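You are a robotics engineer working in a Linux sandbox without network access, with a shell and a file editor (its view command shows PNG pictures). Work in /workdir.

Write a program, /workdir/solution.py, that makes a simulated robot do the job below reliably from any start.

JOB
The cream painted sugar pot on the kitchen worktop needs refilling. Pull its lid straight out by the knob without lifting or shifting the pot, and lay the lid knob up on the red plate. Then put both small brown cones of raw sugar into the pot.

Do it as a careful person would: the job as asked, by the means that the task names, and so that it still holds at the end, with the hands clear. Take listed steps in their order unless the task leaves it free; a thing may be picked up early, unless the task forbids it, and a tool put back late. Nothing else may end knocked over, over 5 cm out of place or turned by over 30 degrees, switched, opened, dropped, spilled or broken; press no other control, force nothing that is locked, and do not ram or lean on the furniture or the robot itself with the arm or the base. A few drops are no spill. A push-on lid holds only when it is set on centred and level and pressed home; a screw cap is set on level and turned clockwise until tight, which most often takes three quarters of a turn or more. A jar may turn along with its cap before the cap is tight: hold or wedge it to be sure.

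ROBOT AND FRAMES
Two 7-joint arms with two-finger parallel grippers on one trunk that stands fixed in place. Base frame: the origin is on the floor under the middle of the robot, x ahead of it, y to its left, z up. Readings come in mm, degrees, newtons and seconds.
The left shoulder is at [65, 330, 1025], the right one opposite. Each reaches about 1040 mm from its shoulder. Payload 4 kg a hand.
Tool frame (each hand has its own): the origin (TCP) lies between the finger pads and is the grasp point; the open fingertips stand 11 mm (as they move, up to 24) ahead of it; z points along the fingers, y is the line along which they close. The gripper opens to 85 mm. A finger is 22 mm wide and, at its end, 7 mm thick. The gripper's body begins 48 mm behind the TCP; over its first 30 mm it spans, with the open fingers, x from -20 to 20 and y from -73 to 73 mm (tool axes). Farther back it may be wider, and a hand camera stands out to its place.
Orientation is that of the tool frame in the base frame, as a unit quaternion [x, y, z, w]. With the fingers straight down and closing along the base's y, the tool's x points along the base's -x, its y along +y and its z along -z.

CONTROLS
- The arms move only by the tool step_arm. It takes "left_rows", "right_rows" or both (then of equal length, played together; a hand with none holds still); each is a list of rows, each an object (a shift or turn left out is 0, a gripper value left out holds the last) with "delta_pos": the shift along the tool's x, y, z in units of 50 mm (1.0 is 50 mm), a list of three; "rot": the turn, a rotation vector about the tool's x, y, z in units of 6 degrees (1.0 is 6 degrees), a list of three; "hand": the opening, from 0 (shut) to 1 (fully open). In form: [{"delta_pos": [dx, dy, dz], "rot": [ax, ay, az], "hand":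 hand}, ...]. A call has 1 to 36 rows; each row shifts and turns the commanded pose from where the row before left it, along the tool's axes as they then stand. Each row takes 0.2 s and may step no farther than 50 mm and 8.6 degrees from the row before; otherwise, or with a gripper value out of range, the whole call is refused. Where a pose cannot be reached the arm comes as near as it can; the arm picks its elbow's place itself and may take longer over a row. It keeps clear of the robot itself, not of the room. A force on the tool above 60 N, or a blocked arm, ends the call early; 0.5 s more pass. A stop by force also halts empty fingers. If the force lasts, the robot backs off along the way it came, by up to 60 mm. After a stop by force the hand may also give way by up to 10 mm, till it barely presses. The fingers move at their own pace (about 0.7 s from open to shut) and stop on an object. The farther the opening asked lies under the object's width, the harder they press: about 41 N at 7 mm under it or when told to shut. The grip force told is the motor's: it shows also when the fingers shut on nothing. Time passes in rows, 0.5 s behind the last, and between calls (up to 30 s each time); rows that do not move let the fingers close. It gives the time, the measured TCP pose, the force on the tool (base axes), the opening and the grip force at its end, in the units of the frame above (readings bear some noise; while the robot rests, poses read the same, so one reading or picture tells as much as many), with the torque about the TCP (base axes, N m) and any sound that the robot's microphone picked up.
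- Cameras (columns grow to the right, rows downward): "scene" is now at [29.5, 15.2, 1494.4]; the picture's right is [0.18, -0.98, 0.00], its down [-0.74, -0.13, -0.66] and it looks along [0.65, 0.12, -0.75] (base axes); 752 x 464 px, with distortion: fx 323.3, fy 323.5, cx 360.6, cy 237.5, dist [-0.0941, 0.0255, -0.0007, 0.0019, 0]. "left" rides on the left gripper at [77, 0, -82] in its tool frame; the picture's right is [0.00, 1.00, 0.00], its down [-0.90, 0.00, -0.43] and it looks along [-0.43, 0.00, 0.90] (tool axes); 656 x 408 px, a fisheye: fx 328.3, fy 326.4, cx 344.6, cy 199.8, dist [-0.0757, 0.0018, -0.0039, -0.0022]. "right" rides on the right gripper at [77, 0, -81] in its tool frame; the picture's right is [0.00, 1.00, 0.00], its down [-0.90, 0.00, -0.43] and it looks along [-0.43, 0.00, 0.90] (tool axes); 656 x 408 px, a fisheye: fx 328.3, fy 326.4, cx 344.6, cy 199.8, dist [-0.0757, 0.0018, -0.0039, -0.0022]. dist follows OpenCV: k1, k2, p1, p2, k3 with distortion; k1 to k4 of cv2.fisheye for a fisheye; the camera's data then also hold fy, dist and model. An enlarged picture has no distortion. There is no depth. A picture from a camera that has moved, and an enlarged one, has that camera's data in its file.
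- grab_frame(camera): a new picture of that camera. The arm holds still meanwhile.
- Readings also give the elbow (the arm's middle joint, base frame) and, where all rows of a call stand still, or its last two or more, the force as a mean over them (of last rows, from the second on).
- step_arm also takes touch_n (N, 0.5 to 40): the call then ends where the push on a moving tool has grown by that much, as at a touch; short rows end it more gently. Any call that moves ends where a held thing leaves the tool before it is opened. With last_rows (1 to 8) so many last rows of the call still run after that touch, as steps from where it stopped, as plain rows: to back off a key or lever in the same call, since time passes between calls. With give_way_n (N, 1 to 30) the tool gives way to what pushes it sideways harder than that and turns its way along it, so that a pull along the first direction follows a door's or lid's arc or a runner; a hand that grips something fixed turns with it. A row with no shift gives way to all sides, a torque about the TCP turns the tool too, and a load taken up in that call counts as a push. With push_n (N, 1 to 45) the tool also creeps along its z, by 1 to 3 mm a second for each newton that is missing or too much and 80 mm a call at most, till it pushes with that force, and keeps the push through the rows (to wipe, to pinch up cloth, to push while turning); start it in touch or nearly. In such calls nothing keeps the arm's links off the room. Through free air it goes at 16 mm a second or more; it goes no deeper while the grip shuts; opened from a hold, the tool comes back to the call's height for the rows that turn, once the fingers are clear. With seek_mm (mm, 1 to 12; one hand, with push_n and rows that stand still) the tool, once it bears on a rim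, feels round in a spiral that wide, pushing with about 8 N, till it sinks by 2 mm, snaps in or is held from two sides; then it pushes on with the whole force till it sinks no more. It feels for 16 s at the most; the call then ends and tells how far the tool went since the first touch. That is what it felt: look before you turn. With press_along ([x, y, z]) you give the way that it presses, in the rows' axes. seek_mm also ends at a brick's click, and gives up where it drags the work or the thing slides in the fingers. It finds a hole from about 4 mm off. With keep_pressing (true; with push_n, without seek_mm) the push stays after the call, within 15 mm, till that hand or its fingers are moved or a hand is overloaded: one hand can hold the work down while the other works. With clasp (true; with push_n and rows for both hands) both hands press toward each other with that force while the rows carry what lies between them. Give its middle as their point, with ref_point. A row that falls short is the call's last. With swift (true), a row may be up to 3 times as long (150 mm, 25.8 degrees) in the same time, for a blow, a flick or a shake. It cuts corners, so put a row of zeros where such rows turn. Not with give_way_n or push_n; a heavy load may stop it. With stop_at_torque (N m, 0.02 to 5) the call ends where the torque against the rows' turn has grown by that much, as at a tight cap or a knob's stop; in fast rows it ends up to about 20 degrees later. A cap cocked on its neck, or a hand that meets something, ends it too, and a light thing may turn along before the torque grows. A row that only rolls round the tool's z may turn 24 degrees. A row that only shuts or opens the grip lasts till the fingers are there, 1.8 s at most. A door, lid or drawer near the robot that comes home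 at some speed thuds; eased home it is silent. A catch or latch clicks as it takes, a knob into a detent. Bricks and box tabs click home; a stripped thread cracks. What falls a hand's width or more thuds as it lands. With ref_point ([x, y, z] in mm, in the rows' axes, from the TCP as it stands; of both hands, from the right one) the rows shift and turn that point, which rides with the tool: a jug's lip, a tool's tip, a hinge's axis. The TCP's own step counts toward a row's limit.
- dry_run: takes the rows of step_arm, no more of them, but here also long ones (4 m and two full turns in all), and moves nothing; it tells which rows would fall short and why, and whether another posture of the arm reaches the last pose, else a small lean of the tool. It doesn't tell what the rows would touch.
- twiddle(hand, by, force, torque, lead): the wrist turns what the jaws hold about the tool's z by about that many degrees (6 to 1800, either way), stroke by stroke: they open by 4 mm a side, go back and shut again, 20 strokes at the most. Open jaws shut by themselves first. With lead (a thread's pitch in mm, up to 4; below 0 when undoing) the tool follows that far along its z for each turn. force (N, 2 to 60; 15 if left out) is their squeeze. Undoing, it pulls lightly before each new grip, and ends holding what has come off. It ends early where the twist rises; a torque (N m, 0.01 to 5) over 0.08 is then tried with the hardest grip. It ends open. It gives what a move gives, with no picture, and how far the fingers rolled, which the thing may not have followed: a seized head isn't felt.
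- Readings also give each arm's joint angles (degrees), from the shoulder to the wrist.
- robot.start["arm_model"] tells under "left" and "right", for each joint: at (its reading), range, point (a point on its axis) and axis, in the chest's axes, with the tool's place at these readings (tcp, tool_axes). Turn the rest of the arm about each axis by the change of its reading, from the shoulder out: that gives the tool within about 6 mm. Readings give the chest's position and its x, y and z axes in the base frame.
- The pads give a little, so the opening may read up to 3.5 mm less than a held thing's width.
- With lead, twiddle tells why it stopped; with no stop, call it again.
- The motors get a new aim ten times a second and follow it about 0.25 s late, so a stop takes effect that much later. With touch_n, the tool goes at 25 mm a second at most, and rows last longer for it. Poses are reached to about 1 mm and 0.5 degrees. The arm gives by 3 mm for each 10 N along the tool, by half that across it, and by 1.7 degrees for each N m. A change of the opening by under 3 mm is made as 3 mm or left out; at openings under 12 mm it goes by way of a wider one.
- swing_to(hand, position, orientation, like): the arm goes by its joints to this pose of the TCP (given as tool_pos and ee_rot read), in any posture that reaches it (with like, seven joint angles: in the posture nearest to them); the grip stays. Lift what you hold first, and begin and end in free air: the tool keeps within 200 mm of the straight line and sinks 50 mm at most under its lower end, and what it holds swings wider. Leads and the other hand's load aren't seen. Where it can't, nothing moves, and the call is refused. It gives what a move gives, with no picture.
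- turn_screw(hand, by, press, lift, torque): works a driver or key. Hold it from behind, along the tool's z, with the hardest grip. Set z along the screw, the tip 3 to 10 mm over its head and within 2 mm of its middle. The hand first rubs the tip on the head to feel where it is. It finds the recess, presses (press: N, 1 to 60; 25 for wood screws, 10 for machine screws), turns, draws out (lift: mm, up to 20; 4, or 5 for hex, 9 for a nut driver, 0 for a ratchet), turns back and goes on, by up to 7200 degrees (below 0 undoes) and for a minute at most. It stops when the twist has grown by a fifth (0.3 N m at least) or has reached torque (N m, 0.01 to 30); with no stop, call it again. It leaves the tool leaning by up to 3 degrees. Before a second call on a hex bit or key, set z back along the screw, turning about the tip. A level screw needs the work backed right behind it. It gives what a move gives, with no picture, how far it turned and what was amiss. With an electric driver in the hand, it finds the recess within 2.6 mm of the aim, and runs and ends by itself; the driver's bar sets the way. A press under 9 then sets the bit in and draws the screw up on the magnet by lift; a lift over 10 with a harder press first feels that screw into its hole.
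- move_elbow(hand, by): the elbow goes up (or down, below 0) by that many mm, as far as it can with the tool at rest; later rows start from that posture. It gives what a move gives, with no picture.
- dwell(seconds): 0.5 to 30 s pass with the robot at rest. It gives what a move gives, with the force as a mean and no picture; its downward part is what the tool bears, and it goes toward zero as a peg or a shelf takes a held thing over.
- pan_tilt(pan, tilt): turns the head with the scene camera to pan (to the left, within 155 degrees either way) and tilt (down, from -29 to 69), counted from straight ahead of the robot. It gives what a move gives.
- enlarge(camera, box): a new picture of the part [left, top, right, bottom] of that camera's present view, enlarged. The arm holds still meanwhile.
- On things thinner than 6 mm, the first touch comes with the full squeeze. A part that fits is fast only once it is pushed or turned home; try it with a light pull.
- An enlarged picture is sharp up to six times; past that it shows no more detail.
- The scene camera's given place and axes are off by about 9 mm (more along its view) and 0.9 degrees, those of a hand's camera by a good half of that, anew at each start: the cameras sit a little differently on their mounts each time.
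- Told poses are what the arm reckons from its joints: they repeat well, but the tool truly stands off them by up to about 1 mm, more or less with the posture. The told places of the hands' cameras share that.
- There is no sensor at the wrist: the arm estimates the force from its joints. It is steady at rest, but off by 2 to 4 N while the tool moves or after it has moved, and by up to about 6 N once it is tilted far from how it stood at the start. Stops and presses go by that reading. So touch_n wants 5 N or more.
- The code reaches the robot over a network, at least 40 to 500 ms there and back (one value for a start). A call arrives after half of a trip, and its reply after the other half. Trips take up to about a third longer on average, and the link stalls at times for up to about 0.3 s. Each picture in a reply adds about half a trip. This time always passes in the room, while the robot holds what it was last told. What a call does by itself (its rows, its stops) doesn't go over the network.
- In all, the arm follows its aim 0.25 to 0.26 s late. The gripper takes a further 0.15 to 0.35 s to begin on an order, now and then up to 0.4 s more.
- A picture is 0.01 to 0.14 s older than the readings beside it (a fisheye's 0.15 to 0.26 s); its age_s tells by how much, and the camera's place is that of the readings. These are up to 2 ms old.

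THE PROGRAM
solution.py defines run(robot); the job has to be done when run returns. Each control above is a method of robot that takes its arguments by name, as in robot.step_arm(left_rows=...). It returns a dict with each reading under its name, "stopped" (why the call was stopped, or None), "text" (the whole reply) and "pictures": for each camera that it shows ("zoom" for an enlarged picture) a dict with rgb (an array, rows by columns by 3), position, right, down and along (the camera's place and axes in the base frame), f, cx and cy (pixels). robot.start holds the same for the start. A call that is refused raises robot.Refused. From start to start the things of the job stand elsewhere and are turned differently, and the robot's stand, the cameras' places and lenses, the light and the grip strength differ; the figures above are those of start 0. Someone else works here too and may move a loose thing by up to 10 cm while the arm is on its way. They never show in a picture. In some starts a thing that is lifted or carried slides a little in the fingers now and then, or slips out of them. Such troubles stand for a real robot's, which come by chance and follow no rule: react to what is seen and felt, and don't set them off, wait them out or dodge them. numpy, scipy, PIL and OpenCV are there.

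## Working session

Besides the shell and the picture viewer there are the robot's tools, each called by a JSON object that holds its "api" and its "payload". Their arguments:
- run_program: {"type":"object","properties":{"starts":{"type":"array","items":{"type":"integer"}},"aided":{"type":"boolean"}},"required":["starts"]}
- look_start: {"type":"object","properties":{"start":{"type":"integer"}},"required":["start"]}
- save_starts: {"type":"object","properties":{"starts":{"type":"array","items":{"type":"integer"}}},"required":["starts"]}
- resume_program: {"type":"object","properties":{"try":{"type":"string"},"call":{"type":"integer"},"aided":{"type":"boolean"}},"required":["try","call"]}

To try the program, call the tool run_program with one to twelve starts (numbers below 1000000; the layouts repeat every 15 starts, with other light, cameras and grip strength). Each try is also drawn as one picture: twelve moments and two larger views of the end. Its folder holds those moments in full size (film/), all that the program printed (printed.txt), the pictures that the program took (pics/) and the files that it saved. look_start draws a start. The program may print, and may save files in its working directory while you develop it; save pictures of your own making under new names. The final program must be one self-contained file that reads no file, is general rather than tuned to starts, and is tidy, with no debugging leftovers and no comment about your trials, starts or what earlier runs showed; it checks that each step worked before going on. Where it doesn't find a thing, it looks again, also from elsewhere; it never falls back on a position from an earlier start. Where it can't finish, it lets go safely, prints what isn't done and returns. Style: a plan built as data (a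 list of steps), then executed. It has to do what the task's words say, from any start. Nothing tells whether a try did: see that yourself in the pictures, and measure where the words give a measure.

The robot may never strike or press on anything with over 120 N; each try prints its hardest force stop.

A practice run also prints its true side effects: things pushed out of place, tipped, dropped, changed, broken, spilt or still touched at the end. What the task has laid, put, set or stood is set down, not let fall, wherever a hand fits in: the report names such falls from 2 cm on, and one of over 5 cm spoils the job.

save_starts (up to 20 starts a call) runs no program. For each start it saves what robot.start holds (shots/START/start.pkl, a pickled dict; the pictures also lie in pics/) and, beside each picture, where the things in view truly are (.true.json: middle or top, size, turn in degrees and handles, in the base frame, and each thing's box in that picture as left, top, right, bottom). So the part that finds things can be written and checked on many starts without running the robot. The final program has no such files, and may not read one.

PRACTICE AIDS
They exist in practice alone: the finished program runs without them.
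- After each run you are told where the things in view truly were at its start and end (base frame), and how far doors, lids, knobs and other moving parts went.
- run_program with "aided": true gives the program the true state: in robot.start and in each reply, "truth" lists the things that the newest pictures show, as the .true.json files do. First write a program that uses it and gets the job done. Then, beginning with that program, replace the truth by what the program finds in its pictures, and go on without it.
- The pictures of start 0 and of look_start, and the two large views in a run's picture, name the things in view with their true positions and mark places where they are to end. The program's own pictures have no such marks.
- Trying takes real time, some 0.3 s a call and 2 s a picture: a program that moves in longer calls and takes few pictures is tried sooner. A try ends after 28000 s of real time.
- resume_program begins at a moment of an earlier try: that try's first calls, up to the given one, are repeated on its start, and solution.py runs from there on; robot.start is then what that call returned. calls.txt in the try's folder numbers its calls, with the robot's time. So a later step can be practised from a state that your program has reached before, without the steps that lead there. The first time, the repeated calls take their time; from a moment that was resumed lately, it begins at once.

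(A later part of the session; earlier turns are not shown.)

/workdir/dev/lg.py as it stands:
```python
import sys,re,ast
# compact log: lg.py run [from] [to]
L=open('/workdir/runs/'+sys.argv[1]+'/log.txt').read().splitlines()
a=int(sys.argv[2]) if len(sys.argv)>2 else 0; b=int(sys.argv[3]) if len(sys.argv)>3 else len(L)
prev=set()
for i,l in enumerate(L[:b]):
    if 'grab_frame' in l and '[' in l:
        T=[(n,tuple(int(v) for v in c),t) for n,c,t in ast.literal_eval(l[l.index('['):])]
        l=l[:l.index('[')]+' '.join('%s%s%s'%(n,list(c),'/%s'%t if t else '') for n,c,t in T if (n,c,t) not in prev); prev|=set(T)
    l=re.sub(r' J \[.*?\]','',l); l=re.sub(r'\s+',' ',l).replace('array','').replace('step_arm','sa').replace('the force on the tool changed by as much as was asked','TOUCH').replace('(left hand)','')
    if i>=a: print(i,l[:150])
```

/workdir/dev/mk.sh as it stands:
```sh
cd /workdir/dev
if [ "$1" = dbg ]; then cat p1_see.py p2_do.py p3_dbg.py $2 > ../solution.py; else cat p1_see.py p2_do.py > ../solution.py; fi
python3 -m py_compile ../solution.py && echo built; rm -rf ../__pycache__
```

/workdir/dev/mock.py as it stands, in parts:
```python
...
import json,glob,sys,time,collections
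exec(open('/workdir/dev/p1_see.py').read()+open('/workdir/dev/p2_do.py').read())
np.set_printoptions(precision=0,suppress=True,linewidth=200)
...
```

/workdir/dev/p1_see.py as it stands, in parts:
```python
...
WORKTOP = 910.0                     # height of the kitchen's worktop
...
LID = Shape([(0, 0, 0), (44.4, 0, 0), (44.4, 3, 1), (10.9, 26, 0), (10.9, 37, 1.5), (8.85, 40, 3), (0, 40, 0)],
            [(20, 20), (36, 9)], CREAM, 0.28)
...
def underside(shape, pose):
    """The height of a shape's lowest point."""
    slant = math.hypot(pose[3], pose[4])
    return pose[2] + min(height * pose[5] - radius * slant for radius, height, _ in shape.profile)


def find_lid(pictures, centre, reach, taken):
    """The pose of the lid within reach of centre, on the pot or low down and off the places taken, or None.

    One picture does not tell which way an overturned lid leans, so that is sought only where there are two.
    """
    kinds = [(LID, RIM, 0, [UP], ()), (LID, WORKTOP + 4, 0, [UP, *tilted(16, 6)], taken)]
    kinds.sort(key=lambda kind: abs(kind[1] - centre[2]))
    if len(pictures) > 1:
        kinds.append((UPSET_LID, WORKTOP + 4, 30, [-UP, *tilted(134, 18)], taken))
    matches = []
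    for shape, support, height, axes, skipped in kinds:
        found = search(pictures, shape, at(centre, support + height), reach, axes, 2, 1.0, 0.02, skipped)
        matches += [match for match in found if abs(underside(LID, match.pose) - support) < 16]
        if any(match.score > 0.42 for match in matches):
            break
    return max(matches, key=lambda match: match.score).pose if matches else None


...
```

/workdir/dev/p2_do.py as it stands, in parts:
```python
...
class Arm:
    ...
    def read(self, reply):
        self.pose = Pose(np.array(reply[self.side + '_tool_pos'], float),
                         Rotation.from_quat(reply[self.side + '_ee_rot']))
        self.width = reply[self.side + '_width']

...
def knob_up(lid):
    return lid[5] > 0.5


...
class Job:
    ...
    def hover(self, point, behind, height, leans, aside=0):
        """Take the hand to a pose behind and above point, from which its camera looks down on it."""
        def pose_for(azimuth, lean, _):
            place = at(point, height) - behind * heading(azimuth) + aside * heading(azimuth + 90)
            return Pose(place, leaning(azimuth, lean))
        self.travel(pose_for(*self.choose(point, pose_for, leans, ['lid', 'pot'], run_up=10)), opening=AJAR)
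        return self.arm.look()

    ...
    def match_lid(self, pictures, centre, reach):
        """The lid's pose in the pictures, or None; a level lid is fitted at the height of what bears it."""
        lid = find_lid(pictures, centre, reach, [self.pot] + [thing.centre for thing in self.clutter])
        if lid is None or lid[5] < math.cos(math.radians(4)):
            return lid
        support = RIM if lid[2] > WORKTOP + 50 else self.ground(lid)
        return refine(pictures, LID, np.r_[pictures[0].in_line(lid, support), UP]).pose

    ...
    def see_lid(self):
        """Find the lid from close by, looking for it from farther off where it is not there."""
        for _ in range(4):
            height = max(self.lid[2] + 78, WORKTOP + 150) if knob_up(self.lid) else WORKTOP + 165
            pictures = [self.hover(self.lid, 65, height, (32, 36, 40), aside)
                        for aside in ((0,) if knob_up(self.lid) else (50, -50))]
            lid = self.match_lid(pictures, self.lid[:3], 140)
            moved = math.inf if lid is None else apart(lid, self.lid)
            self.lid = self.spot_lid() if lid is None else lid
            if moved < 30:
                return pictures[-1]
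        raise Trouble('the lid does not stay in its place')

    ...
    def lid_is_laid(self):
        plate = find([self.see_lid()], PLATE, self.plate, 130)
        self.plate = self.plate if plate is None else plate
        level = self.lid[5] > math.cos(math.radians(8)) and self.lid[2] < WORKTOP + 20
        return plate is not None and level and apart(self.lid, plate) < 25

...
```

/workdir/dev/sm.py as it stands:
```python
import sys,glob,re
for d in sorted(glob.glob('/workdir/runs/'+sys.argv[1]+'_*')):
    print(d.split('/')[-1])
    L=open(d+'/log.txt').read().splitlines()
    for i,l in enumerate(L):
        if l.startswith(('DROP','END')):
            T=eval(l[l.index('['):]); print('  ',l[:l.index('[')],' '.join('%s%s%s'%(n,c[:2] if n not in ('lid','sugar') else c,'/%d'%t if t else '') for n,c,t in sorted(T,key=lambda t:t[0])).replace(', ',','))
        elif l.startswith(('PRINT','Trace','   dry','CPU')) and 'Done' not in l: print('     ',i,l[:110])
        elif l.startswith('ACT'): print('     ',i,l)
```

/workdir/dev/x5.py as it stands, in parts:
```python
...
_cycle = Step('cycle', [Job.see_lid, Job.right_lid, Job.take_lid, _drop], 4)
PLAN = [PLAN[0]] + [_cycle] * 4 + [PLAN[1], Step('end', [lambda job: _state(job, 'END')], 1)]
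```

View /tmp/v.png

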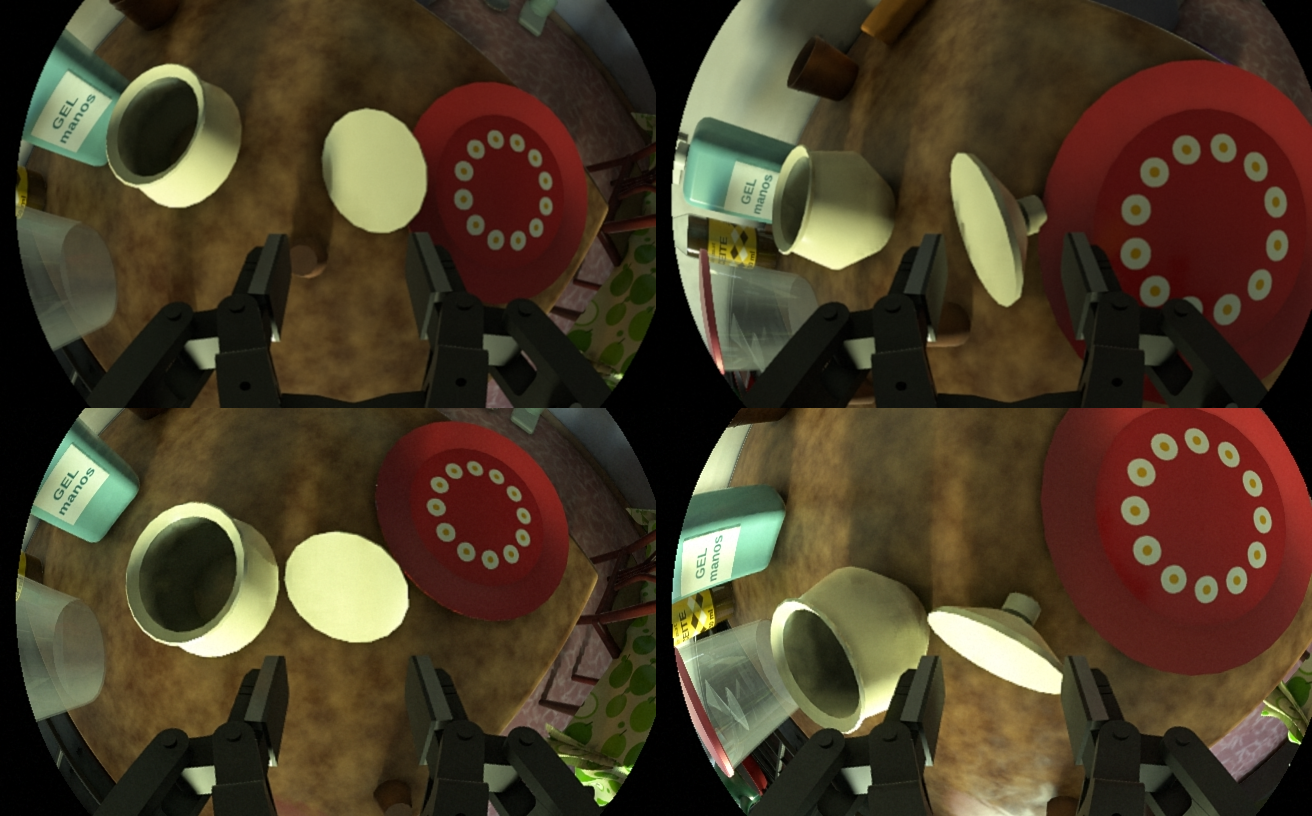

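```bash
cd /workdir/dev; python3 - <<'E'
s=open('p1_see.py').read()
s=s.replace('''def find_lid(pictures, centre, reach, taken):''','''def slant(pose):
    """By how much a pose's axis is tilted from the upright."""
    return math.degrees(math.atan2(math.hypot(pose[3], pose[4]), pose[5]))


def find_lid(pictures, centre, reach, taken):''')
s=s.replace('''    slant = math.hypot(pose[3], pose[4])
    return pose[2] + min(height * pose[5] - radius * slant for radius, height, _ in shape.profile)''','''    return pose[2] + min(h * pose[5] - r * math.hypot(pose[3], pose[4]) for r, h, _ in shape.profile)''')
s=s.replace('''        matches += [match for match in found if abs(underside(LID, match.pose) - support) < 16]
        if any(match.score > 0.42 for match in matches):
''','''        matches += [match for match in found
                    if abs(underside(LID, match.pose) - support) < 16 and not 35 < slant(match.pose) < 90]
        if any(match.score > 0.42 and slant(match.pose) < 4 for match in matches):
''')
open('p1_see.py','w').write(s)
s=open('p2_do.py').read()
s=s.replace("if lid is None or lid[5] < math.cos(math.radians(4)):","if lid is None or slant(lid) > 4:")
s=s.replace("level = self.lid[5] > math.cos(math.radians(8)) and","level = slant(self.lid) < 8 and")
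s=s.replace('''        """Find the lid from close by, looking for it from farther off where it is not there."""
        for _ in range(4):
            height = max(self.lid[2] + 78, WORKTOP + 150) if knob_up(self.lid) else WORKTOP + 165
            pictures = [self.hover(self.lid, 65, height, (32, 36, 40), aside)
                        for aside in ((0,) if knob_up(self.lid) else (50, -50))]
''','''        """Find the lid from close by, from two sides unless it lies level, and from farther off if it is gone."""
        for _ in range(5):
            level = slant(self.lid) < 4
            height = max(self.lid[2] + 78, WORKTOP + (150 if level else 165))
            asides = (0,) if level else (50, -50)
            pictures = [self.hover(self.lid, 65, height, (32, 36, 40), aside) for aside in asides]
''')
s=s.replace('''            if moved < 30:
                return pictures[-1]''','''            if moved < 30 and (slant(lid) < 4 or not level):
                return pictures[-1]''')
open('p2_do.py','w').write(s)
E
grep -n "slant" p1_see.py p2_do.py
```

```text
p1_see.py:29:# Ranges of the tint's two parts (of the first with slant times the second added), and a least green.
p1_see.py:30:Colour = namedtuple('Colour', 'red blue least slant', defaults=[0])
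p1_see.py:139:            (r0, r1), (b0, b1), least, slant = colour
p1_see.py:141:            r = r + slant * b
p1_see.py:317:def slant(pose):
p1_see.py:335:                    if abs(underside(LID, match.pose) - support) < 16 and not 35 < slant(match.pose) < 90]
p1_see.py:336:        if any(match.score > 0.42 and slant(match.pose) < 4 for match in matches):
p2_do.py:431:        """Lift the held thing straight up, or slantwise where that would graze its neighbour."""
p2_do.py:453:        if lid is None or slant(lid) > 4:
p2_do.py:471:            level = slant(self.lid) < 4
p2_do.py:478:            if moved < 30 and (slant(lid) < 4 or not level):
p2_do.py:595:        level = slant(self.lid) < 8 and self.lid[2] < WORKTOP + 20
```

```bash
cd /workdir/dev; sed -i "s/of the first with slant times the second added/of the first with mix times the second added/; s/'red blue least slant'/'red blue least mix'/; s/least, slant = colour/least, mix = colour/; s/r = r + slant \* b/r = r + mix * b/" p1_see.py; sed -i 's/\[_cycle\] \* 4/[_cycle] * 7/' x5.py; sh mk.sh dbg x5.py
```

```text
built
```

{"api": "run_program", "payload": {"starts": [200,204,205,208,213,214], "aided": true}}

```text
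start 200: the program ran to its end; ended at 496 s after 284 calls; force stops 0; side effects: sugar pot lid was dropped, not set down; picture: runs/030_start200/film.png
truly, at the start (base frame, mm): sugar pot lid middle [711.0, 405.0, 1022.0], turned -65.0 degrees; stall plate middle [779.0, 187.0, 918.0], turned -124.0 degrees; small cone of raw sugar middle [531.0, 272.0, 928.0], turned -44.0 degrees; painted sugar pot middle [711.0, 405.0, 956.0], turned -65.0 degrees; small cone of raw sugar middle [388.0, 428.0, 928.0], turned 164.0 degrees; back right burner knob middle [265.0, 463.0, 845.0], turned to -0.0 degrees (shut 0.0, open 160.0); front right burner knob middle [194.0, 534.0, 845.0], turned to 0.0 degrees (shut 0.0, open 160.0)
truly, at the end (base frame, mm): sugar pot lid middle [789.0, 173.0, 936.0], turned 25.0 degrees; stall plate middle [789.0, 172.0, 918.0], turned -119.0 degrees; small cone of raw sugar middle [531.0, 272.0, 928.0], turned -44.0 degrees; painted sugar pot middle [710.0, 407.0, 956.0], turned -65.0 degrees; small cone of raw sugar middle [388.0, 428.0, 928.0], turned 164.0 degrees; tub lid middle [653.0, 611.0, 1066.0], turned -135.0 degrees; jar of mayonnaise middle [304.0, -502.0, 845.0], turned -115.0 degrees; storage tub middle [653.0, 611.0, 985.0], turned -135.0 degrees; hand gel pump middle [805.0, 550.0, 1172.0], slid to -0.0 (shut 0.0, open 14.0); back right burner knob middle [265.0, 463.0, 845.0], turned to -0.0 degrees (shut 0.0, open 160.0)
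truly, parts that move: back right burner knob turns from 0 (shut) to 160 (open) degrees: -0 at the start, -0 to -0 on the way, -0 at the end; front right burner knob turns from 0 (shut) to 160 (open) degrees: 0 at the start, 0 to 0 on the way, 0 at the end; hand gel pump slides from 0 (shut) to 14 (open) mm: -0 at the start, -0 to -0 on the way, -0 at the end
cycle: it slipped out of the fingers
cycle: the lid has moved
Done: the lid lies on the plate and both cones are in the pot.

start 204: the program ran to its end; ended at 323 s after 152 calls; force stops 0; side effects: sugar pot lid was dropped, not set down; sugar pot lid was let fall 8 cm into its place; picture: runs/030_start204/film.png
truly, at the start (base frame, mm): sugar pot lid middle [781.0, 452.0, 1022.0], turned 144.0 degrees; stall plate middle [745.0, 182.0, 918.0], turned 40.0 degrees; small cone of raw sugar middle [692.0, 356.0, 928.0], turned -144.0 degrees; painted sugar pot middle [781.0, 452.0, 956.0], turned 144.0 degrees; small cone of raw sugar middle [602.0, 477.0, 928.0], turned -150.0 degrees; back right burner knob middle [265.0, 463.0, 845.0], turned to -0.0 degrees (shut 0.0, open 160.0)
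truly, at the end (base frame, mm): sugar pot lid middle [758.0, 264.0, 937.0], turned -115.0 degrees; stall plate middle [745.0, 174.0, 918.0], turned 40.0 degrees; small cone of raw sugar middle [692.0, 356.0, 928.0], turned -144.0 degrees; painted sugar pot middle [781.0, 452.0, 956.0], turned 144.0 degrees; small cone of raw sugar middle [602.0, 477.0, 928.0], turned -150.0 degrees; storage tub middle [657.0, 615.0, 985.0], turned -135.0 degrees; hand gel pump middle [808.0, 554.0, 1172.0], slid to -0.0 (shut 0.0, open 14.0); jar of mayonnaise middle [304.0, -502.0, 845.0], turned -115.0 degrees; back right burner knob middle [265.0, 463.0, 845.0], turned to -0.0 degrees (shut 0.0, open 160.0)
truly, parts that move: back right burner knob turns from 0 (shut) to 160 (open) degrees: -0 at the start, -0 to -0 on the way, -0 at the end; hand gel pump slides from 0 (shut) to 14 (open) mm: -0 at the start, -0 to -0 on the way, -0 at the end
cycle: it slipped out of the fingers
cycle: the arm fell short of its aim
cycle: the arm fell short of its aim
cycle: the arm fell short of its aim
Not done: cycle; cycle; cycle; cycle; lay the lid on the plate; end

start 205: the program ran to its end; ended at 459 s after 266 calls; force stops 0; side effects: sugar pot lid was dropped, not set down; picture: runs/030_start205/film.png
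truly, at the start (base frame, mm): sugar pot lid middle [875.0, 400.0, 1022.0], turned -53.0 degrees; stall plate middle [788.0, 206.0, 918.0], turned -138.0 degrees; small cone of raw sugar middle [516.0, 424.0, 928.0], turned 141.0 degrees; painted sugar pot middle [875.0, 400.0, 956.0], turned -53.0 degrees; small cone of raw sugar middle [666.0, 354.0, 928.0], turned 103.0 degrees; back right burner knob middle [336.0, 463.0, 845.0], turned to -0.0 degrees (shut 0.0, open 160.0); front right burner knob middle [265.0, 534.0, 845.0], turned to 0.0 degrees (shut 0.0, open 160.0); back middle burner knob middle [191.0, 608.0, 845.0], turned to 0.0 degrees (shut 0.0, open 160.0); tub lid middle [687.0, 614.0, 1066.0], turned -135.0 degrees
truly, at the end (base frame, mm): sugar pot lid middle [782.0, 191.0, 936.0], turned -21.0 degrees; stall plate middle [785.0, 193.0, 918.0], turned -141.0 degrees; small cone of raw sugar middle [516.0, 424.0, 928.0], turned 141.0 degrees; painted sugar pot middle [876.0, 401.0, 956.0], turned -53.0 degrees; small cone of raw sugar middle [666.0, 354.0, 928.0], turned 103.0 degrees; tub lid middle [687.0, 614.0, 1066.0], turned -135.0 degrees; hand gel pump middle [838.0, 554.0, 1172.0], slid to -0.0 (shut 0.0, open 14.0); storage tub middle [687.0, 614.0, 985.0], turned -135.0 degrees; jar of mayonnaise middle [375.0, -502.0, 845.0], turned -115.0 degrees; back right burner knob middle [336.0, 463.0, 845.0], turned to -0.0 degrees (shut 0.0, open 160.0); hand gel bottle middle [849.0, 565.0, 1020.0], turned -45.0 degrees
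truly, parts that move: back right burner knob turns from 0 (shut) to 160 (open) degrees: -0 at the start, -0 to -0 on the way, -0 at the end; front right burner knob turns from 0 (shut) to 160 (open) degrees: 0 at the start, 0 to 0 on the way, 0 at the end; back middle burner knob turns from 0 (shut) to 160 (open) degrees: 0 at the start, 0 to 0 on the way, 0 at the end; hand gel pump slides from 0 (shut) to 14 (open) mm: -0 at the start, -0 to -0 on the way, -0 at the end
Done: the lid lies on the plate and both cones are in the pot.

start 208: the program ran to its end; ended at 525 s after 297 calls; force stops 0; side effects: sugar pot lid was dropped, not set down; sugar pot lid was let fall 7 cm into its place; picture: runs/030_start208/film.png
truly, at the start (base frame, mm): sugar pot lid middle [801.0, 480.0, 1022.0], turned 147.0 degrees; stall plate middle [803.0, 252.0, 918.0], turned -135.0 degrees; small cone of raw sugar middle [478.0, 441.0, 928.0], turned 24.0 degrees; painted sugar pot middle [801.0, 480.0, 956.0], turned 147.0 degrees; small cone of raw sugar middle [560.0, 420.0, 928.0], turned 6.0 degrees; back right burner knob middle [300.0, 498.0, 845.0], turned to -0.0 degrees (shut 0.0, open 160.0); front right burner knob middle [229.0, 569.0, 845.0], turned to 0.0 degrees (shut 0.0, open 160.0); tub lid middle [683.0, 641.0, 1066.0], turned -135.0 degrees
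truly, at the end (base frame, mm): sugar pot lid middle [804.0, 244.0, 936.0], turned 12.0 degrees; stall plate middle [804.0, 243.0, 918.0], turned -133.0 degrees; small cone of raw sugar middle [478.0, 441.0, 928.0], turned 24.0 degrees; painted sugar pot middle [801.0, 483.0, 956.0], turned 148.0 degrees; small cone of raw sugar middle [560.0, 420.0, 928.0], turned 6.0 degrees; tub lid middle [683.0, 641.0, 1066.0], turned -135.0 degrees; jar of mayonnaise middle [340.0, -467.0, 845.0], turned -115.0 degrees; hand gel pump middle [834.0, 580.0, 1172.0], slid to -0.0 (shut 0.0, open 14.0); storage tub middle [683.0, 641.0, 985.0], turned -135.0 degrees; back right burner knob middle [300.0, 498.0, 845.0], turned to -0.0 degrees (shut 0.0, open 160.0); hand gel bottle middle [846.0, 591.0, 1020.0], turned -45.0 degrees
truly, parts that move: back right burner knob turns from 0 (shut) to 160 (open) degrees: -0 at the start, -0 to -0 on the way, -0 at the end; front right burner knob turns from 0 (shut) to 160 (open) degrees: 0 at the start, 0 to 0 on the way, 0 at the end; hand gel pump slides from 0 (shut) to 14 (open) mm: -0 at the start, -0 to -0 on the way, -0 at the end
cycle: it slipped out of the fingers
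cycle: it slipped out of the fingers
cycle: it slipped out of the fingers
cycle: it slipped out of the fingers
Done: the lid lies on the plate and both cones are in the pot.

start 213: the program ran to its end; ended at 430 s after 241 calls; force stops 0; side effects: sugar pot lid was dropped, not set down; picture: runs/030_start213/film.png
truly, at the start (base frame, mm): sugar pot lid middle [738.0, 420.0, 1022.0], turned -114.0 degrees; stall plate middle [775.0, 168.0, 918.0], turned -148.0 degrees; small cone of raw sugar middle [572.0, 289.0, 928.0], turned -102.0 degrees; painted sugar pot middle [738.0, 420.0, 956.0], turned -114.0 degrees; small cone of raw sugar middle [479.0, 424.0, 928.0], turned -61.0 degrees; back right burner knob middle [265.0, 463.0, 845.0], turned to -0.0 degrees (shut 0.0, open 160.0); front right burner knob middle [194.0, 534.0, 845.0], turned to 0.0 degrees (shut 0.0, open 160.0); tub lid middle [622.0, 580.0, 1066.0], turned -135.0 degrees
truly, at the end (base frame, mm): sugar pot lid middle [779.0, 163.0, 936.0], turned 101.0 degrees; stall plate middle [778.0, 164.0, 918.0], turned -151.0 degrees; small cone of raw sugar middle [572.0, 289.0, 928.0], turned -102.0 degrees; painted sugar pot middle [738.0, 421.0, 956.0], turned -114.0 degrees; small cone of raw sugar middle [479.0, 424.0, 928.0], turned -61.0 degrees; tub lid middle [622.0, 580.0, 1066.0], turned -135.0 degrees; hand gel pump middle [774.0, 519.0, 1172.0], slid to -0.0 (shut 0.0, open 14.0); storage tub middle [622.0, 580.0, 985.0], turned -135.0 degrees; jar of mayonnaise middle [304.0, -502.0, 845.0], turned -115.0 degrees; hand gel bottle middle [785.0, 530.0, 1020.0], turned -45.0 degrees; back right burner knob middle [265.0, 463.0, 845.0],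 turned to -0.0 degrees (shut 0.0, open 160.0)
truly, parts that move: back right burner knob turns from 0 (shut) to 160 (open) degrees: -0 at the start, -0 to -0 on the way, -0 at the end; front right burner knob turns from 0 (shut) to 160 (open) degrees: 0 at the start, 0 to 0 on the way, 0 at the end; hand gel pump slides from 0 (shut) to 14 (open) mm: -0 at the start, -0 to -0 on the way, -0 at the end
Done: the lid lies on the plate and both cones are in the pot.

start 214: the program ran to its end; ended at 390 s after 234 calls; force stops 0; side effects: sugar pot lid was dropped, not set down; sugar pot lid was let fall 10 cm into its place; picture: runs/030_start214/film.png
truly, at the start (base frame, mm): sugar pot lid middle [768.0, 386.0, 1022.0], turned -135.0 degrees; stall plate middle [761.0, 209.0, 918.0], turned -135.0 degrees; small cone of raw sugar middle [614.0, 305.0, 928.0], turned -139.0 degrees; painted sugar pot middle [768.0, 386.0, 956.0], turned -135.0 degrees; small cone of raw sugar middle [557.0, 395.0, 928.0], turned -171.0 degrees; back right burner knob middle [300.0, 498.0, 845.0], turned to -0.0 degrees (shut 0.0, open 160.0); tub lid middle [641.0, 598.0, 1066.0], turned -135.0 degrees; front right burner knob middle [229.0, 569.0, 845.0], turned to 0.0 degrees (shut 0.0, open 160.0)
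truly, at the end (base frame, mm): sugar pot lid middle [768.0, 291.0, 947.0], turned -90.0 degrees; stall plate middle [761.0, 205.0, 918.0], turned -135.0 degrees; small cone of raw sugar middle [614.0, 305.0, 928.0], turned -139.0 degrees; painted sugar pot middle [768.0, 387.0, 956.0], turned -135.0 degrees; small cone of raw sugar middle [557.0, 395.0, 928.0], turned -171.0 degrees; tub lid middle [641.0, 598.0, 1066.0], turned -135.0 degrees; jar of mayonnaise middle [339.0, -467.0, 845.0], turned -115.0 degrees; storage tub middle [641.0, 598.0, 985.0], turned -135.0 degrees; back right burner knob middle [300.0, 498.0, 845.0], turned to -0.0 degrees (shut 0.0, open 160.0); hand gel bottle middle [803.0, 549.0, 1020.0], turned -45.0 degrees
truly, parts that move: back right burner knob turns from 0 (shut) to 160 (open) degrees: -0 at the start, -0 to -0 on the way, -0 at the end; front right burner knob turns from 0 (shut) to 160 (open) degrees: 0 at the start, 0 to 0 on the way, 0 at the end; hand gel pump slides from 0 (shut) to 14 (open) mm: -0 at the start, -0 to -0 on the way, -0 at the end
cycle: it slipped out of the fingers
cycle: it slipped out of the fingers
cycle: the lid has moved
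cycle: the fingers met something on the way down
cycle: the arm fell short of its aim
cycle: the lid has moved
Not done: cycle; cycle; lay the lid on the plate; end
```

```bash
cd /workdir/dev; python3 sm.py 030 | grep -v CPU | sed 's/ sugar.*//'; python3 lg.py 030_start204 | tail -62 | grep -v scores
```

```text
030_start200
   DROP 3  lid[746,214,936]/134 plate[779,187] pot[711,405]
      63 ACT lid w 70 tilt 135
   DROP 4  lid[743,314,939]/12 plate[780,184] pot[711,405]
   DROP 3  lid[746,292,930]/134 plate[781,176] pot[711,405]
      152 ACT lid w -31 tilt 135
      182 PRINT cycle: it slipped out of the fingers
   DROP 4  lid[744,315,930] plate[782,176] pot[711,405]
   DROP 3  lid[751,321,930]/134 plate[782,174] pot[711,405]
      259 ACT lid w -103 tilt 135
   DROP 3  lid[780,305,930]/134 plate[785,173] pot[710,407]
      316 PRINT cycle: the lid has moved
      336 ACT lid w -63 tilt 136
   DROP 3  lid[760,193,936]/134 plate[786,172] pot[710,407]
      397 ACT lid w 102 tilt 134
   END  lid[789,173,936] plate[789,172] pot[710,407]
030_start204
   DROP 3  lid[781,210,936]/134 plate[744,180] pot[781,452]
      63 ACT lid w 107 tilt 135
   DROP 3  
      124 ACT lid w 7 tilt 177
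      125 ACT tip_lid
      142 ACT lid w -177 tilt 137
   DROP 3  lid[767,266,936]/148 plate[746,176] pot[781,452]
      195 ACT lid w 66 tilt 149
      202 PRINT cycle: it slipped out of the fingers
      217 ACT lid w 77 tilt 135
      220 PRINT cycle: the arm fell short of its aim
      234 ACT lid w 77 tilt 134
      237 PRINT cycle: the arm fell short of its aim
      251 ACT lid w 77 tilt 135
      254 PRINT cycle: the arm fell short of its aim
      257 PRINT Not done: cycle; cycle; cycle; cycle; lay the lid on the plate; end
030_start205
   DROP 2  lid[853,321,930]/134 plate[788,206] pot[876,401]
      63 ACT lid w -129 tilt 134
   DROP 3  lid[833,305,941]/15 plate[787,205] pot[876,401]
   DROP 3  lid[847,318,930]/134 plate[787,205] pot[876,401]
      159 ACT lid w -126 tilt 134
   DROP 1  lid[847,308,930]/134 plate[784,198] pot[876,401]
      218 ACT lid w -78 tilt 134
   DROP 4  lid[829,307,940]/13 plate[785,197] pot[876,401]
   DROP 3  lid[805,211,936]/134 plate[785,197] pot[876,401]
      306 ACT lid w 93 tilt 136
   DROP 3  lid[801,220,936]/134 plate[784,194] pot[876,401]
      367 ACT lid w 68 tilt 137
      368    dry t: row 9 (row 9: joint 1, 6 at its end (1 is at the shoulder); short by 9.0 mm and 3.0 degrees; another
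   END  lid[782,191,936] plate[785,193] pot[876,401]
030_start208
   DROP 3  lid[812,400,930]/134 plate[803,252] pot[801,480]
      63 ACT lid w -100 tilt 134
      94 PRINT cycle: it slipped out of the fingers
   DROP 2  lid[809,377,939]/12 plate[803,250] pot[801,483]
   DROP 3  lid[836,371,930]/134 plate[804,248] pot[801,483]
      182 ACT lid w -131 tilt 135
      211 PRINT cycle: it slipped out of the fingers
   DROP 1  lid[770,238,936]/134 plate[804,248] pot[801,483]
      263 ACT lid w 138 tilt 135
   DROP 3  lid[822,378,930]/134 plate[804,247] pot[801,483]
      327 ACT lid w -118 tilt 135
      335 PRINT cycle: it slipped out of the fingers
      360 ACT lid w -105 tilt 122
   DROP 4  lid[792,381,930] plate[804,243] pot[801,483]
      414 PRINT cycle: it slipped out of the fingers
   DROP 3  lid[803,385,930] plate[804,243] pot[801,483]
   END  lid[804,244,936] plate[804,243] pot[801,483]
030_start213
   DROP 1  lid[707,270,930]/134 plate[776,166] pot[738,420]
      63 ACT lid w 30 tilt 135
      64 ACT tip_lid
      81 ACT lid w -146 tilt 135
   DROP 1  lid[764,303,930]/134 plate[777,164] pot[738,420]
      134 ACT lid w -64 tilt 135
   DROP 4  lid[763,332,930] plate[777,164] pot[738,420]
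   DROP 3  lid[754,159,936]/134 plate[777,164] pot[738,420]
      223 ACT lid w 105 tilt 135
   DROP 4  lid[752,308,930] plate[777,164] pot[738,420]
   DROP 3  lid[770,300,930]/134 plate[777,164] pot[738,420]
      307 ACT lid w -57 tilt 134
   DROP 3  lid[756,312,930] plate[778,164] pot[738,421]
   END  lid[779,163,936] plate[778,164] pot[738,421]
030_start214
   DROP 2  lid[798,162,938]/147 plate[761,209] pot[768,386]
      73 ACT lid w 178 tilt 148
   DROP 2  lid[732,214,936]/134 plate[761,208] pot[768,387]
      144 ACT lid w 68 tilt 136
   DROP 4  lid[753,244,940]/5 plate[761,208] pot[768,387]
   DROP 3  lid[749,293,939]/121 plate[761,206] pot[768,387]
      240 ACT lid w -104 tilt 121
      269 PRINT cycle: it slipped out of the fingers
      289 PRINT cycle: it slipped out of the fingers
   DROP 4  lid[759,289,947] plate[761,205] pot[768,387]
      328 PRINT cycle: the lid has moved
      347 PRINT cycle: the fingers met something on the way down
      368 PRINT cycle: the arm fell short of its aim
      388 PRINT cycle: the lid has moved
      392 PRINT Not done: cycle; cycle; lay the lid on the plate; end
197  sa 13 t 266.3 pos [716.5, 333.8, 991.8] F [-2.7, -1.8, 0.8] w 46.2 g 0.0 
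198  sa 13 t 269.8 pos [739.0, 300.9, 969.4] F [-2.2, -1.9, 0.7] w 46.2 g 0.1 
199  sa 1 t 271.9 pos [738.9, 300.8, 969.9] F [-1.4, -1.7, -0.2] w 11.9 g 40.5 
200  sa 7 t 273.8 pos [739.1, 301.1, 1004.4] F [-1.9, -2.2, -0.5] w 0.0 g 33.0 stopped in row 7 : the held thing left the tool; the commanded pose is now 
201  sa 1 t 275.2 pos [739.1, 300.9, 1004.6] F [-2.0, -2.3, -0.4] w 20.1 g 0.1 
202 PRINT cycle: it slipped out of the fingers
203 == let_go
204  sa 5 t 277.1 pos [717.3, 333.8, 1026.8] F [-3.1, -2.1, 0.0] w 20.1 g 0.0 
205 == see_lid
206  choose [ 0. 36. 0.]
207  sa 10 t 280.2 pos [702.3, 313.9, 1075.1] F [-1.4, -0.5, -1.0] w 45.9 g 0.0 
208  grab_frame 26 lid[758, 264, 937]/134 plate[745, 174, 918]
209  choose [ 0. 36. 0.]
210  sa 5 t 282.8 pos [692.5, 213.9, 1074.8] F [-1.5, -0.5, -0.7] w 45.9 g 0.1 
211  grab_frame 27 
215  find_lid -> [753.6 250.6 950.8 0.2 0.7 -0.7] 5.4s
216 == right_lid
217 ACT lid w 77 tilt 135
218  choose [-60. 52. -1.]
219  sa 12 t 291.7 pos [722.1, 318.2, 1077.0] F [-1.8, -1.9, 0.3] w 45.9 g 0.1 
220 PRINT cycle: the arm fell short of its aim
221 == let_go
222 == see_lid
223  choose [ 0. 36. 0.]
224  sa 9 t 294.6 pos [694.9, 307.4, 1074.7] F [-2.7, -0.6, -1.2] w 45.9 g 0.1 
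225  grab_frame 28 
226  choose [ 0. 36. 0.]
227  sa 5 t 297.3 pos [682.4, 209.0, 1075.3] F [-2.0, -1.0, 0.2] w 45.9 g 0.0 
228  grab_frame 29 
232  find_lid -> [753.5 250.7 951.2 0.2 0.7 -0.7] 5.3s
233 == right_lid
234 ACT lid w 77 tilt 134
235  choose [-60. 44. -1.]
236  sa 11 t 306.1 pos [727.0, 315.3, 1085.4] F [-1.9, -2.6, 0.2] w 45.9 g 0.0 
237 PRINT cycle: the arm fell short of its aim
238 == let_go
239 == see_lid
240  choose [ 0. 36. 0.]
241  sa 8 t 308.8 pos [693.9, 306.8, 1074.4] F [-1.9, 0.1, -1.3] w 45.9 g 0.0 
242  grab_frame 30 
243  choose [ 0. 36. 0.]
244  sa 5 t 311.5 pos [682.7, 209.1, 1074.8] F [-1.6, -0.2, -1.1] w 45.9 g 0.1 
245  grab_frame 31 
249  find_lid -> [753.3 251.1 950.5 0.2 0.7 -0.7] 5.0s
250 == right_lid
251 ACT lid w 77 tilt 135
252  choose [-60. 52. -1.]
253  sa 12 t 319.8 pos [722.1, 319.2, 1077.9] F [-2.5, -3.0, 0.8] w 45.9 g 0.1 
254 PRINT cycle: the arm fell short of its aim
255 == withdraw
256  sa 11 t 322.9 pos [472.3, 323.9, 1185.6] F [-1.1, -0.8, -0.6] w 84.7 g 0.0 
257 PRINT Not done: cycle; cycle; cycle; cycle; lay the lid on the plate; end
258 CPU 71.47659177199999
```

```bash
cd /workdir/dev; sed -n '208,222p;196,199p' ../runs/030_start204/log.txt | cut -c1-200; grep -n "" ../runs/030_start204/calls.txt | sed -n '126,134p' | cut -c1-400; python3 lg.py 030_start214 316 392 | grep -v "scores\|choose\|== "
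```

```text
ACT lid w 66 tilt 149
     choose [-50.  60.  -1.]
   step_arm 13 t 266.3 pos [716.5, 333.8, 991.8] F [-2.7, -1.8, 0.8] w 46.2 g 0.0 J [-175, -61, -112, 79, -108, 107, 56] 
   step_arm 13 t 269.8 pos [739.0, 300.9, 969.4] F [-2.2, -1.9, 0.7] w 46.2 g 0.1 J [-172, -63, -114, 78, -111, 103, 55] 
   step_arm 10 t 280.2 pos [702.3, 313.9, 1075.1] F [-1.4, -0.5, -1.0] w 45.9 g 0.0 J [-140, -56, -78, 82, -86, 83, 55] 
   grab_frame 26  [('lid', [758.0, 264.0, 937.0], 134), ('plate', [745.0, 174.0, 918.0], 0), ('sugar', [692.0, 356.0, 928.0], 0), ('pot', [781.0, 452.0, 956.0], 0), ('sugar', [602.0, 477.0, 928.0], 0)
     choose [ 0. 36.  0.]
   step_arm 5 t 282.8 pos [692.5, 213.9, 1074.8] F [-1.5, -0.5, -0.7] w 45.9 g 0.1 J [-129, -59, -74, 83, -85, 81, 44] 
   grab_frame 27  [('lid', [758.0, 264.0, 937.0], 134), ('plate', [745.0, 174.0, 918.0], 0), ('sugar', [692.0, 356.0, 928.0], 0), ('pot', [781.0, 452.0, 956.0], 0), ('sugar', [602.0, 477.0, 928.0], 0)
       scores 0.17 0.13 0.10 0.09
       scores 0.11 0.08 0.07 0.06
       scores 0.53L 0.52L 0.25L 0.09L
     find_lid -> [753.6 250.6 950.8   0.2   0.7  -0.7] 5.4s
== right_lid
ACT lid w 77 tilt 135
     choose [-60.  52.  -1.]
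   step_arm 12 t 291.7 pos [722.1, 318.2, 1077.0] F [-1.8, -1.9, 0.3] w 45.9 g 0.1 J [-175, -61, -97, 57, -111, 117, 41] 
PRINT cycle: the arm fell short of its aim
== let_go
126:126 275.2 s step_arm
127:127 277.1 s step_arm
128:128 277.4 s dry_run
129:129 280.2 s step_arm
130:130 280.5 s grab_frame
131:131 281.0 s dry_run
132:132 282.8 s step_arm
133:133 283.2 s grab_frame
134:134 289.0 s dry_run
317  sa 10 t 337.6 pos [687.5, 272.2, 1059.9] F [0.1, 0.8, 0.9] w 45.8 g 0.0 
318  grab_frame 42 
320  find_lid -> [757.1 287.3 929.8 0. 0. 1. ] 1.2s
324  sa 13 t 342.2 pos [756.7, 271.3, 986.9] F [1.7, 1.7, -0.4] w 45.8 g 0.1 
325  grab_frame 43 
327  find_lid -> [758. 288. 926.8 0. 0. 1. ] 0.2s
328 PRINT cycle: the lid has moved
330  sa 5 t 344.1 pos [747.1, 249.5, 1026.0] F [0.5, 2.8, 0.8] w 45.8 g 0.0 
333  sa 13 t 347.3 pos [699.4, 292.9, 1060.2] F [-1.4, 1.0, -0.2] w 45.8 g 0.0 
334  grab_frame 44 
336  find_lid -> [757.1 288.2 929. 0. 0. 1. ] 1.3s
340  sa 13 t 351.9 pos [754.9, 269.8, 985.8] F [0.4, 1.0, 1.2] w 45.8 g 0.0 
341  grab_frame 45 
343  find_lid -> [758.5 287.5 927.2 0. 0. 1. ] 0.2s
344  sa 8 t 354.4 pos [759.4, 280.6, 968.5] F [0.1, 0.8, 3.0] w 46.5 g 0.3 stopped in row 8 : TOUCH; the commanded pose now lies on the row's line, as far
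345  sa 3 t 355.5 pos [760.7, 284.8, 965.0] F [-0.1, 2.7, 6.0] w 46.5 g 1.3 
346  sa 2 t 356.5 pos [760.8, 284.8, 964.4] F [0.2, 5.6, 9.5] w 46.9 g 1.8 
347 PRINT cycle: the fingers met something on the way down
349  sa 5 t 358.0 pos [752.0, 259.2, 998.4] F [1.2, 0.7, 0.2] w 45.8 g 0.0 
352  sa 13 t 361.2 pos [697.9, 292.0, 1059.9] F [-0.9, -0.2, -0.6] w 45.8 g 0.0 
353  grab_frame 46 lid[761, 288, 947] plate[760, 205, 918]
355  find_lid -> [759. 286.5 930. 0. 0. 1. ] 1.1s
359  sa 6 t 364.3 pos [747.6, 276.4, 985.6] F [0.4, 1.2, 1.3] w 45.8 g 0.0 
360  grab_frame 47 
362  find_lid -> [760.3 286.2 927.2 0. 0. 1. ] 0.2s
363  sa 8 t 366.8 pos [758.1, 284.8, 967.7] F [-0.7, 0.0, 3.0] w 46.5 g 0.9 stopped in row 8 : TOUCH; the commanded pose now lies on the row's line, as fa
364  sa 3 t 367.9 pos [757.9, 287.4, 964.8] F [-0.3, 1.1, 5.6] w 46.9 g 1.2 
365  sa 2 t 368.9 pos [758.1, 287.4, 963.1] F [0.0, 3.0, 7.6] w 47.2 g 1.7 
366  sa 1 t 370.8 pos [758.1, 285.6, 971.9] F [-1.2, 2.2, 15.8] w 21.7 g 33.6 
367  sa 6 t 372.6 pos [751.1, 277.0, 984.3] F [0.7, 1.3, -0.3] w 21.7 g 33.4 
368 PRINT cycle: the arm fell short of its aim
370  sa 2 t 373.6 pos [758.4, 285.7, 987.8] F [-0.9, 0.8, 0.2] w 21.7 g 33.0 
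371  sa 15 t 375.3 pos [758.7, 285.7, 976.0] F [0.9, -0.8, 3.4] w 21.7 g 33.1 stopped in row 6 : TOUCH; the commanded pose now lies on the row's line, as 
372  sa 12 t 376.5 pos [758.7, 286.3, 975.0] F [1.9, -1.0, 3.7] w 21.7 g 33.4 stopped in row 3 : TOUCH; the commanded pose now lies on the row's line, as 
373  sa 1 t 377.8 pos [759.1, 285.7, 973.8] F [-0.4, 0.4, 2.3] w 45.5 g 0.1 
374  sa 5 t 379.4 pos [737.6, 274.9, 1012.2] F [0.4, 0.1, 1.5] w 45.5 g 0.1 
377  sa 7 t 381.4 pos [699.4, 292.7, 1060.1] F [-0.4, 2.3, -0.1] w 45.5 g 0.1 
378  grab_frame 48 lid[768, 291, 947]
380  find_lid -> [766.7 290. 928.8 0. 0. 1. ] 1.2s
384  sa 8 t 385.0 pos [756.5, 277.3, 985.8] F [-1.5, 1.4, 1.7] w 45.5 g 0.1 
385  grab_frame 49 
387  find_lid -> [767.6 289.4 926.8 0. 0. 1. ] 0.4s
388 PRINT cycle: the lid has moved
390  sa 5 t 387.1 pos [737.6, 263.0, 1024.7] F [-0.3, 0.9, -0.6] w 45.5 g 0.0 
391  sa 12 t 390.2 pos [473.1, 311.2, 1187.6] F [-0.3, 1.1, 1.5] w 85.0 g 0.1 
```

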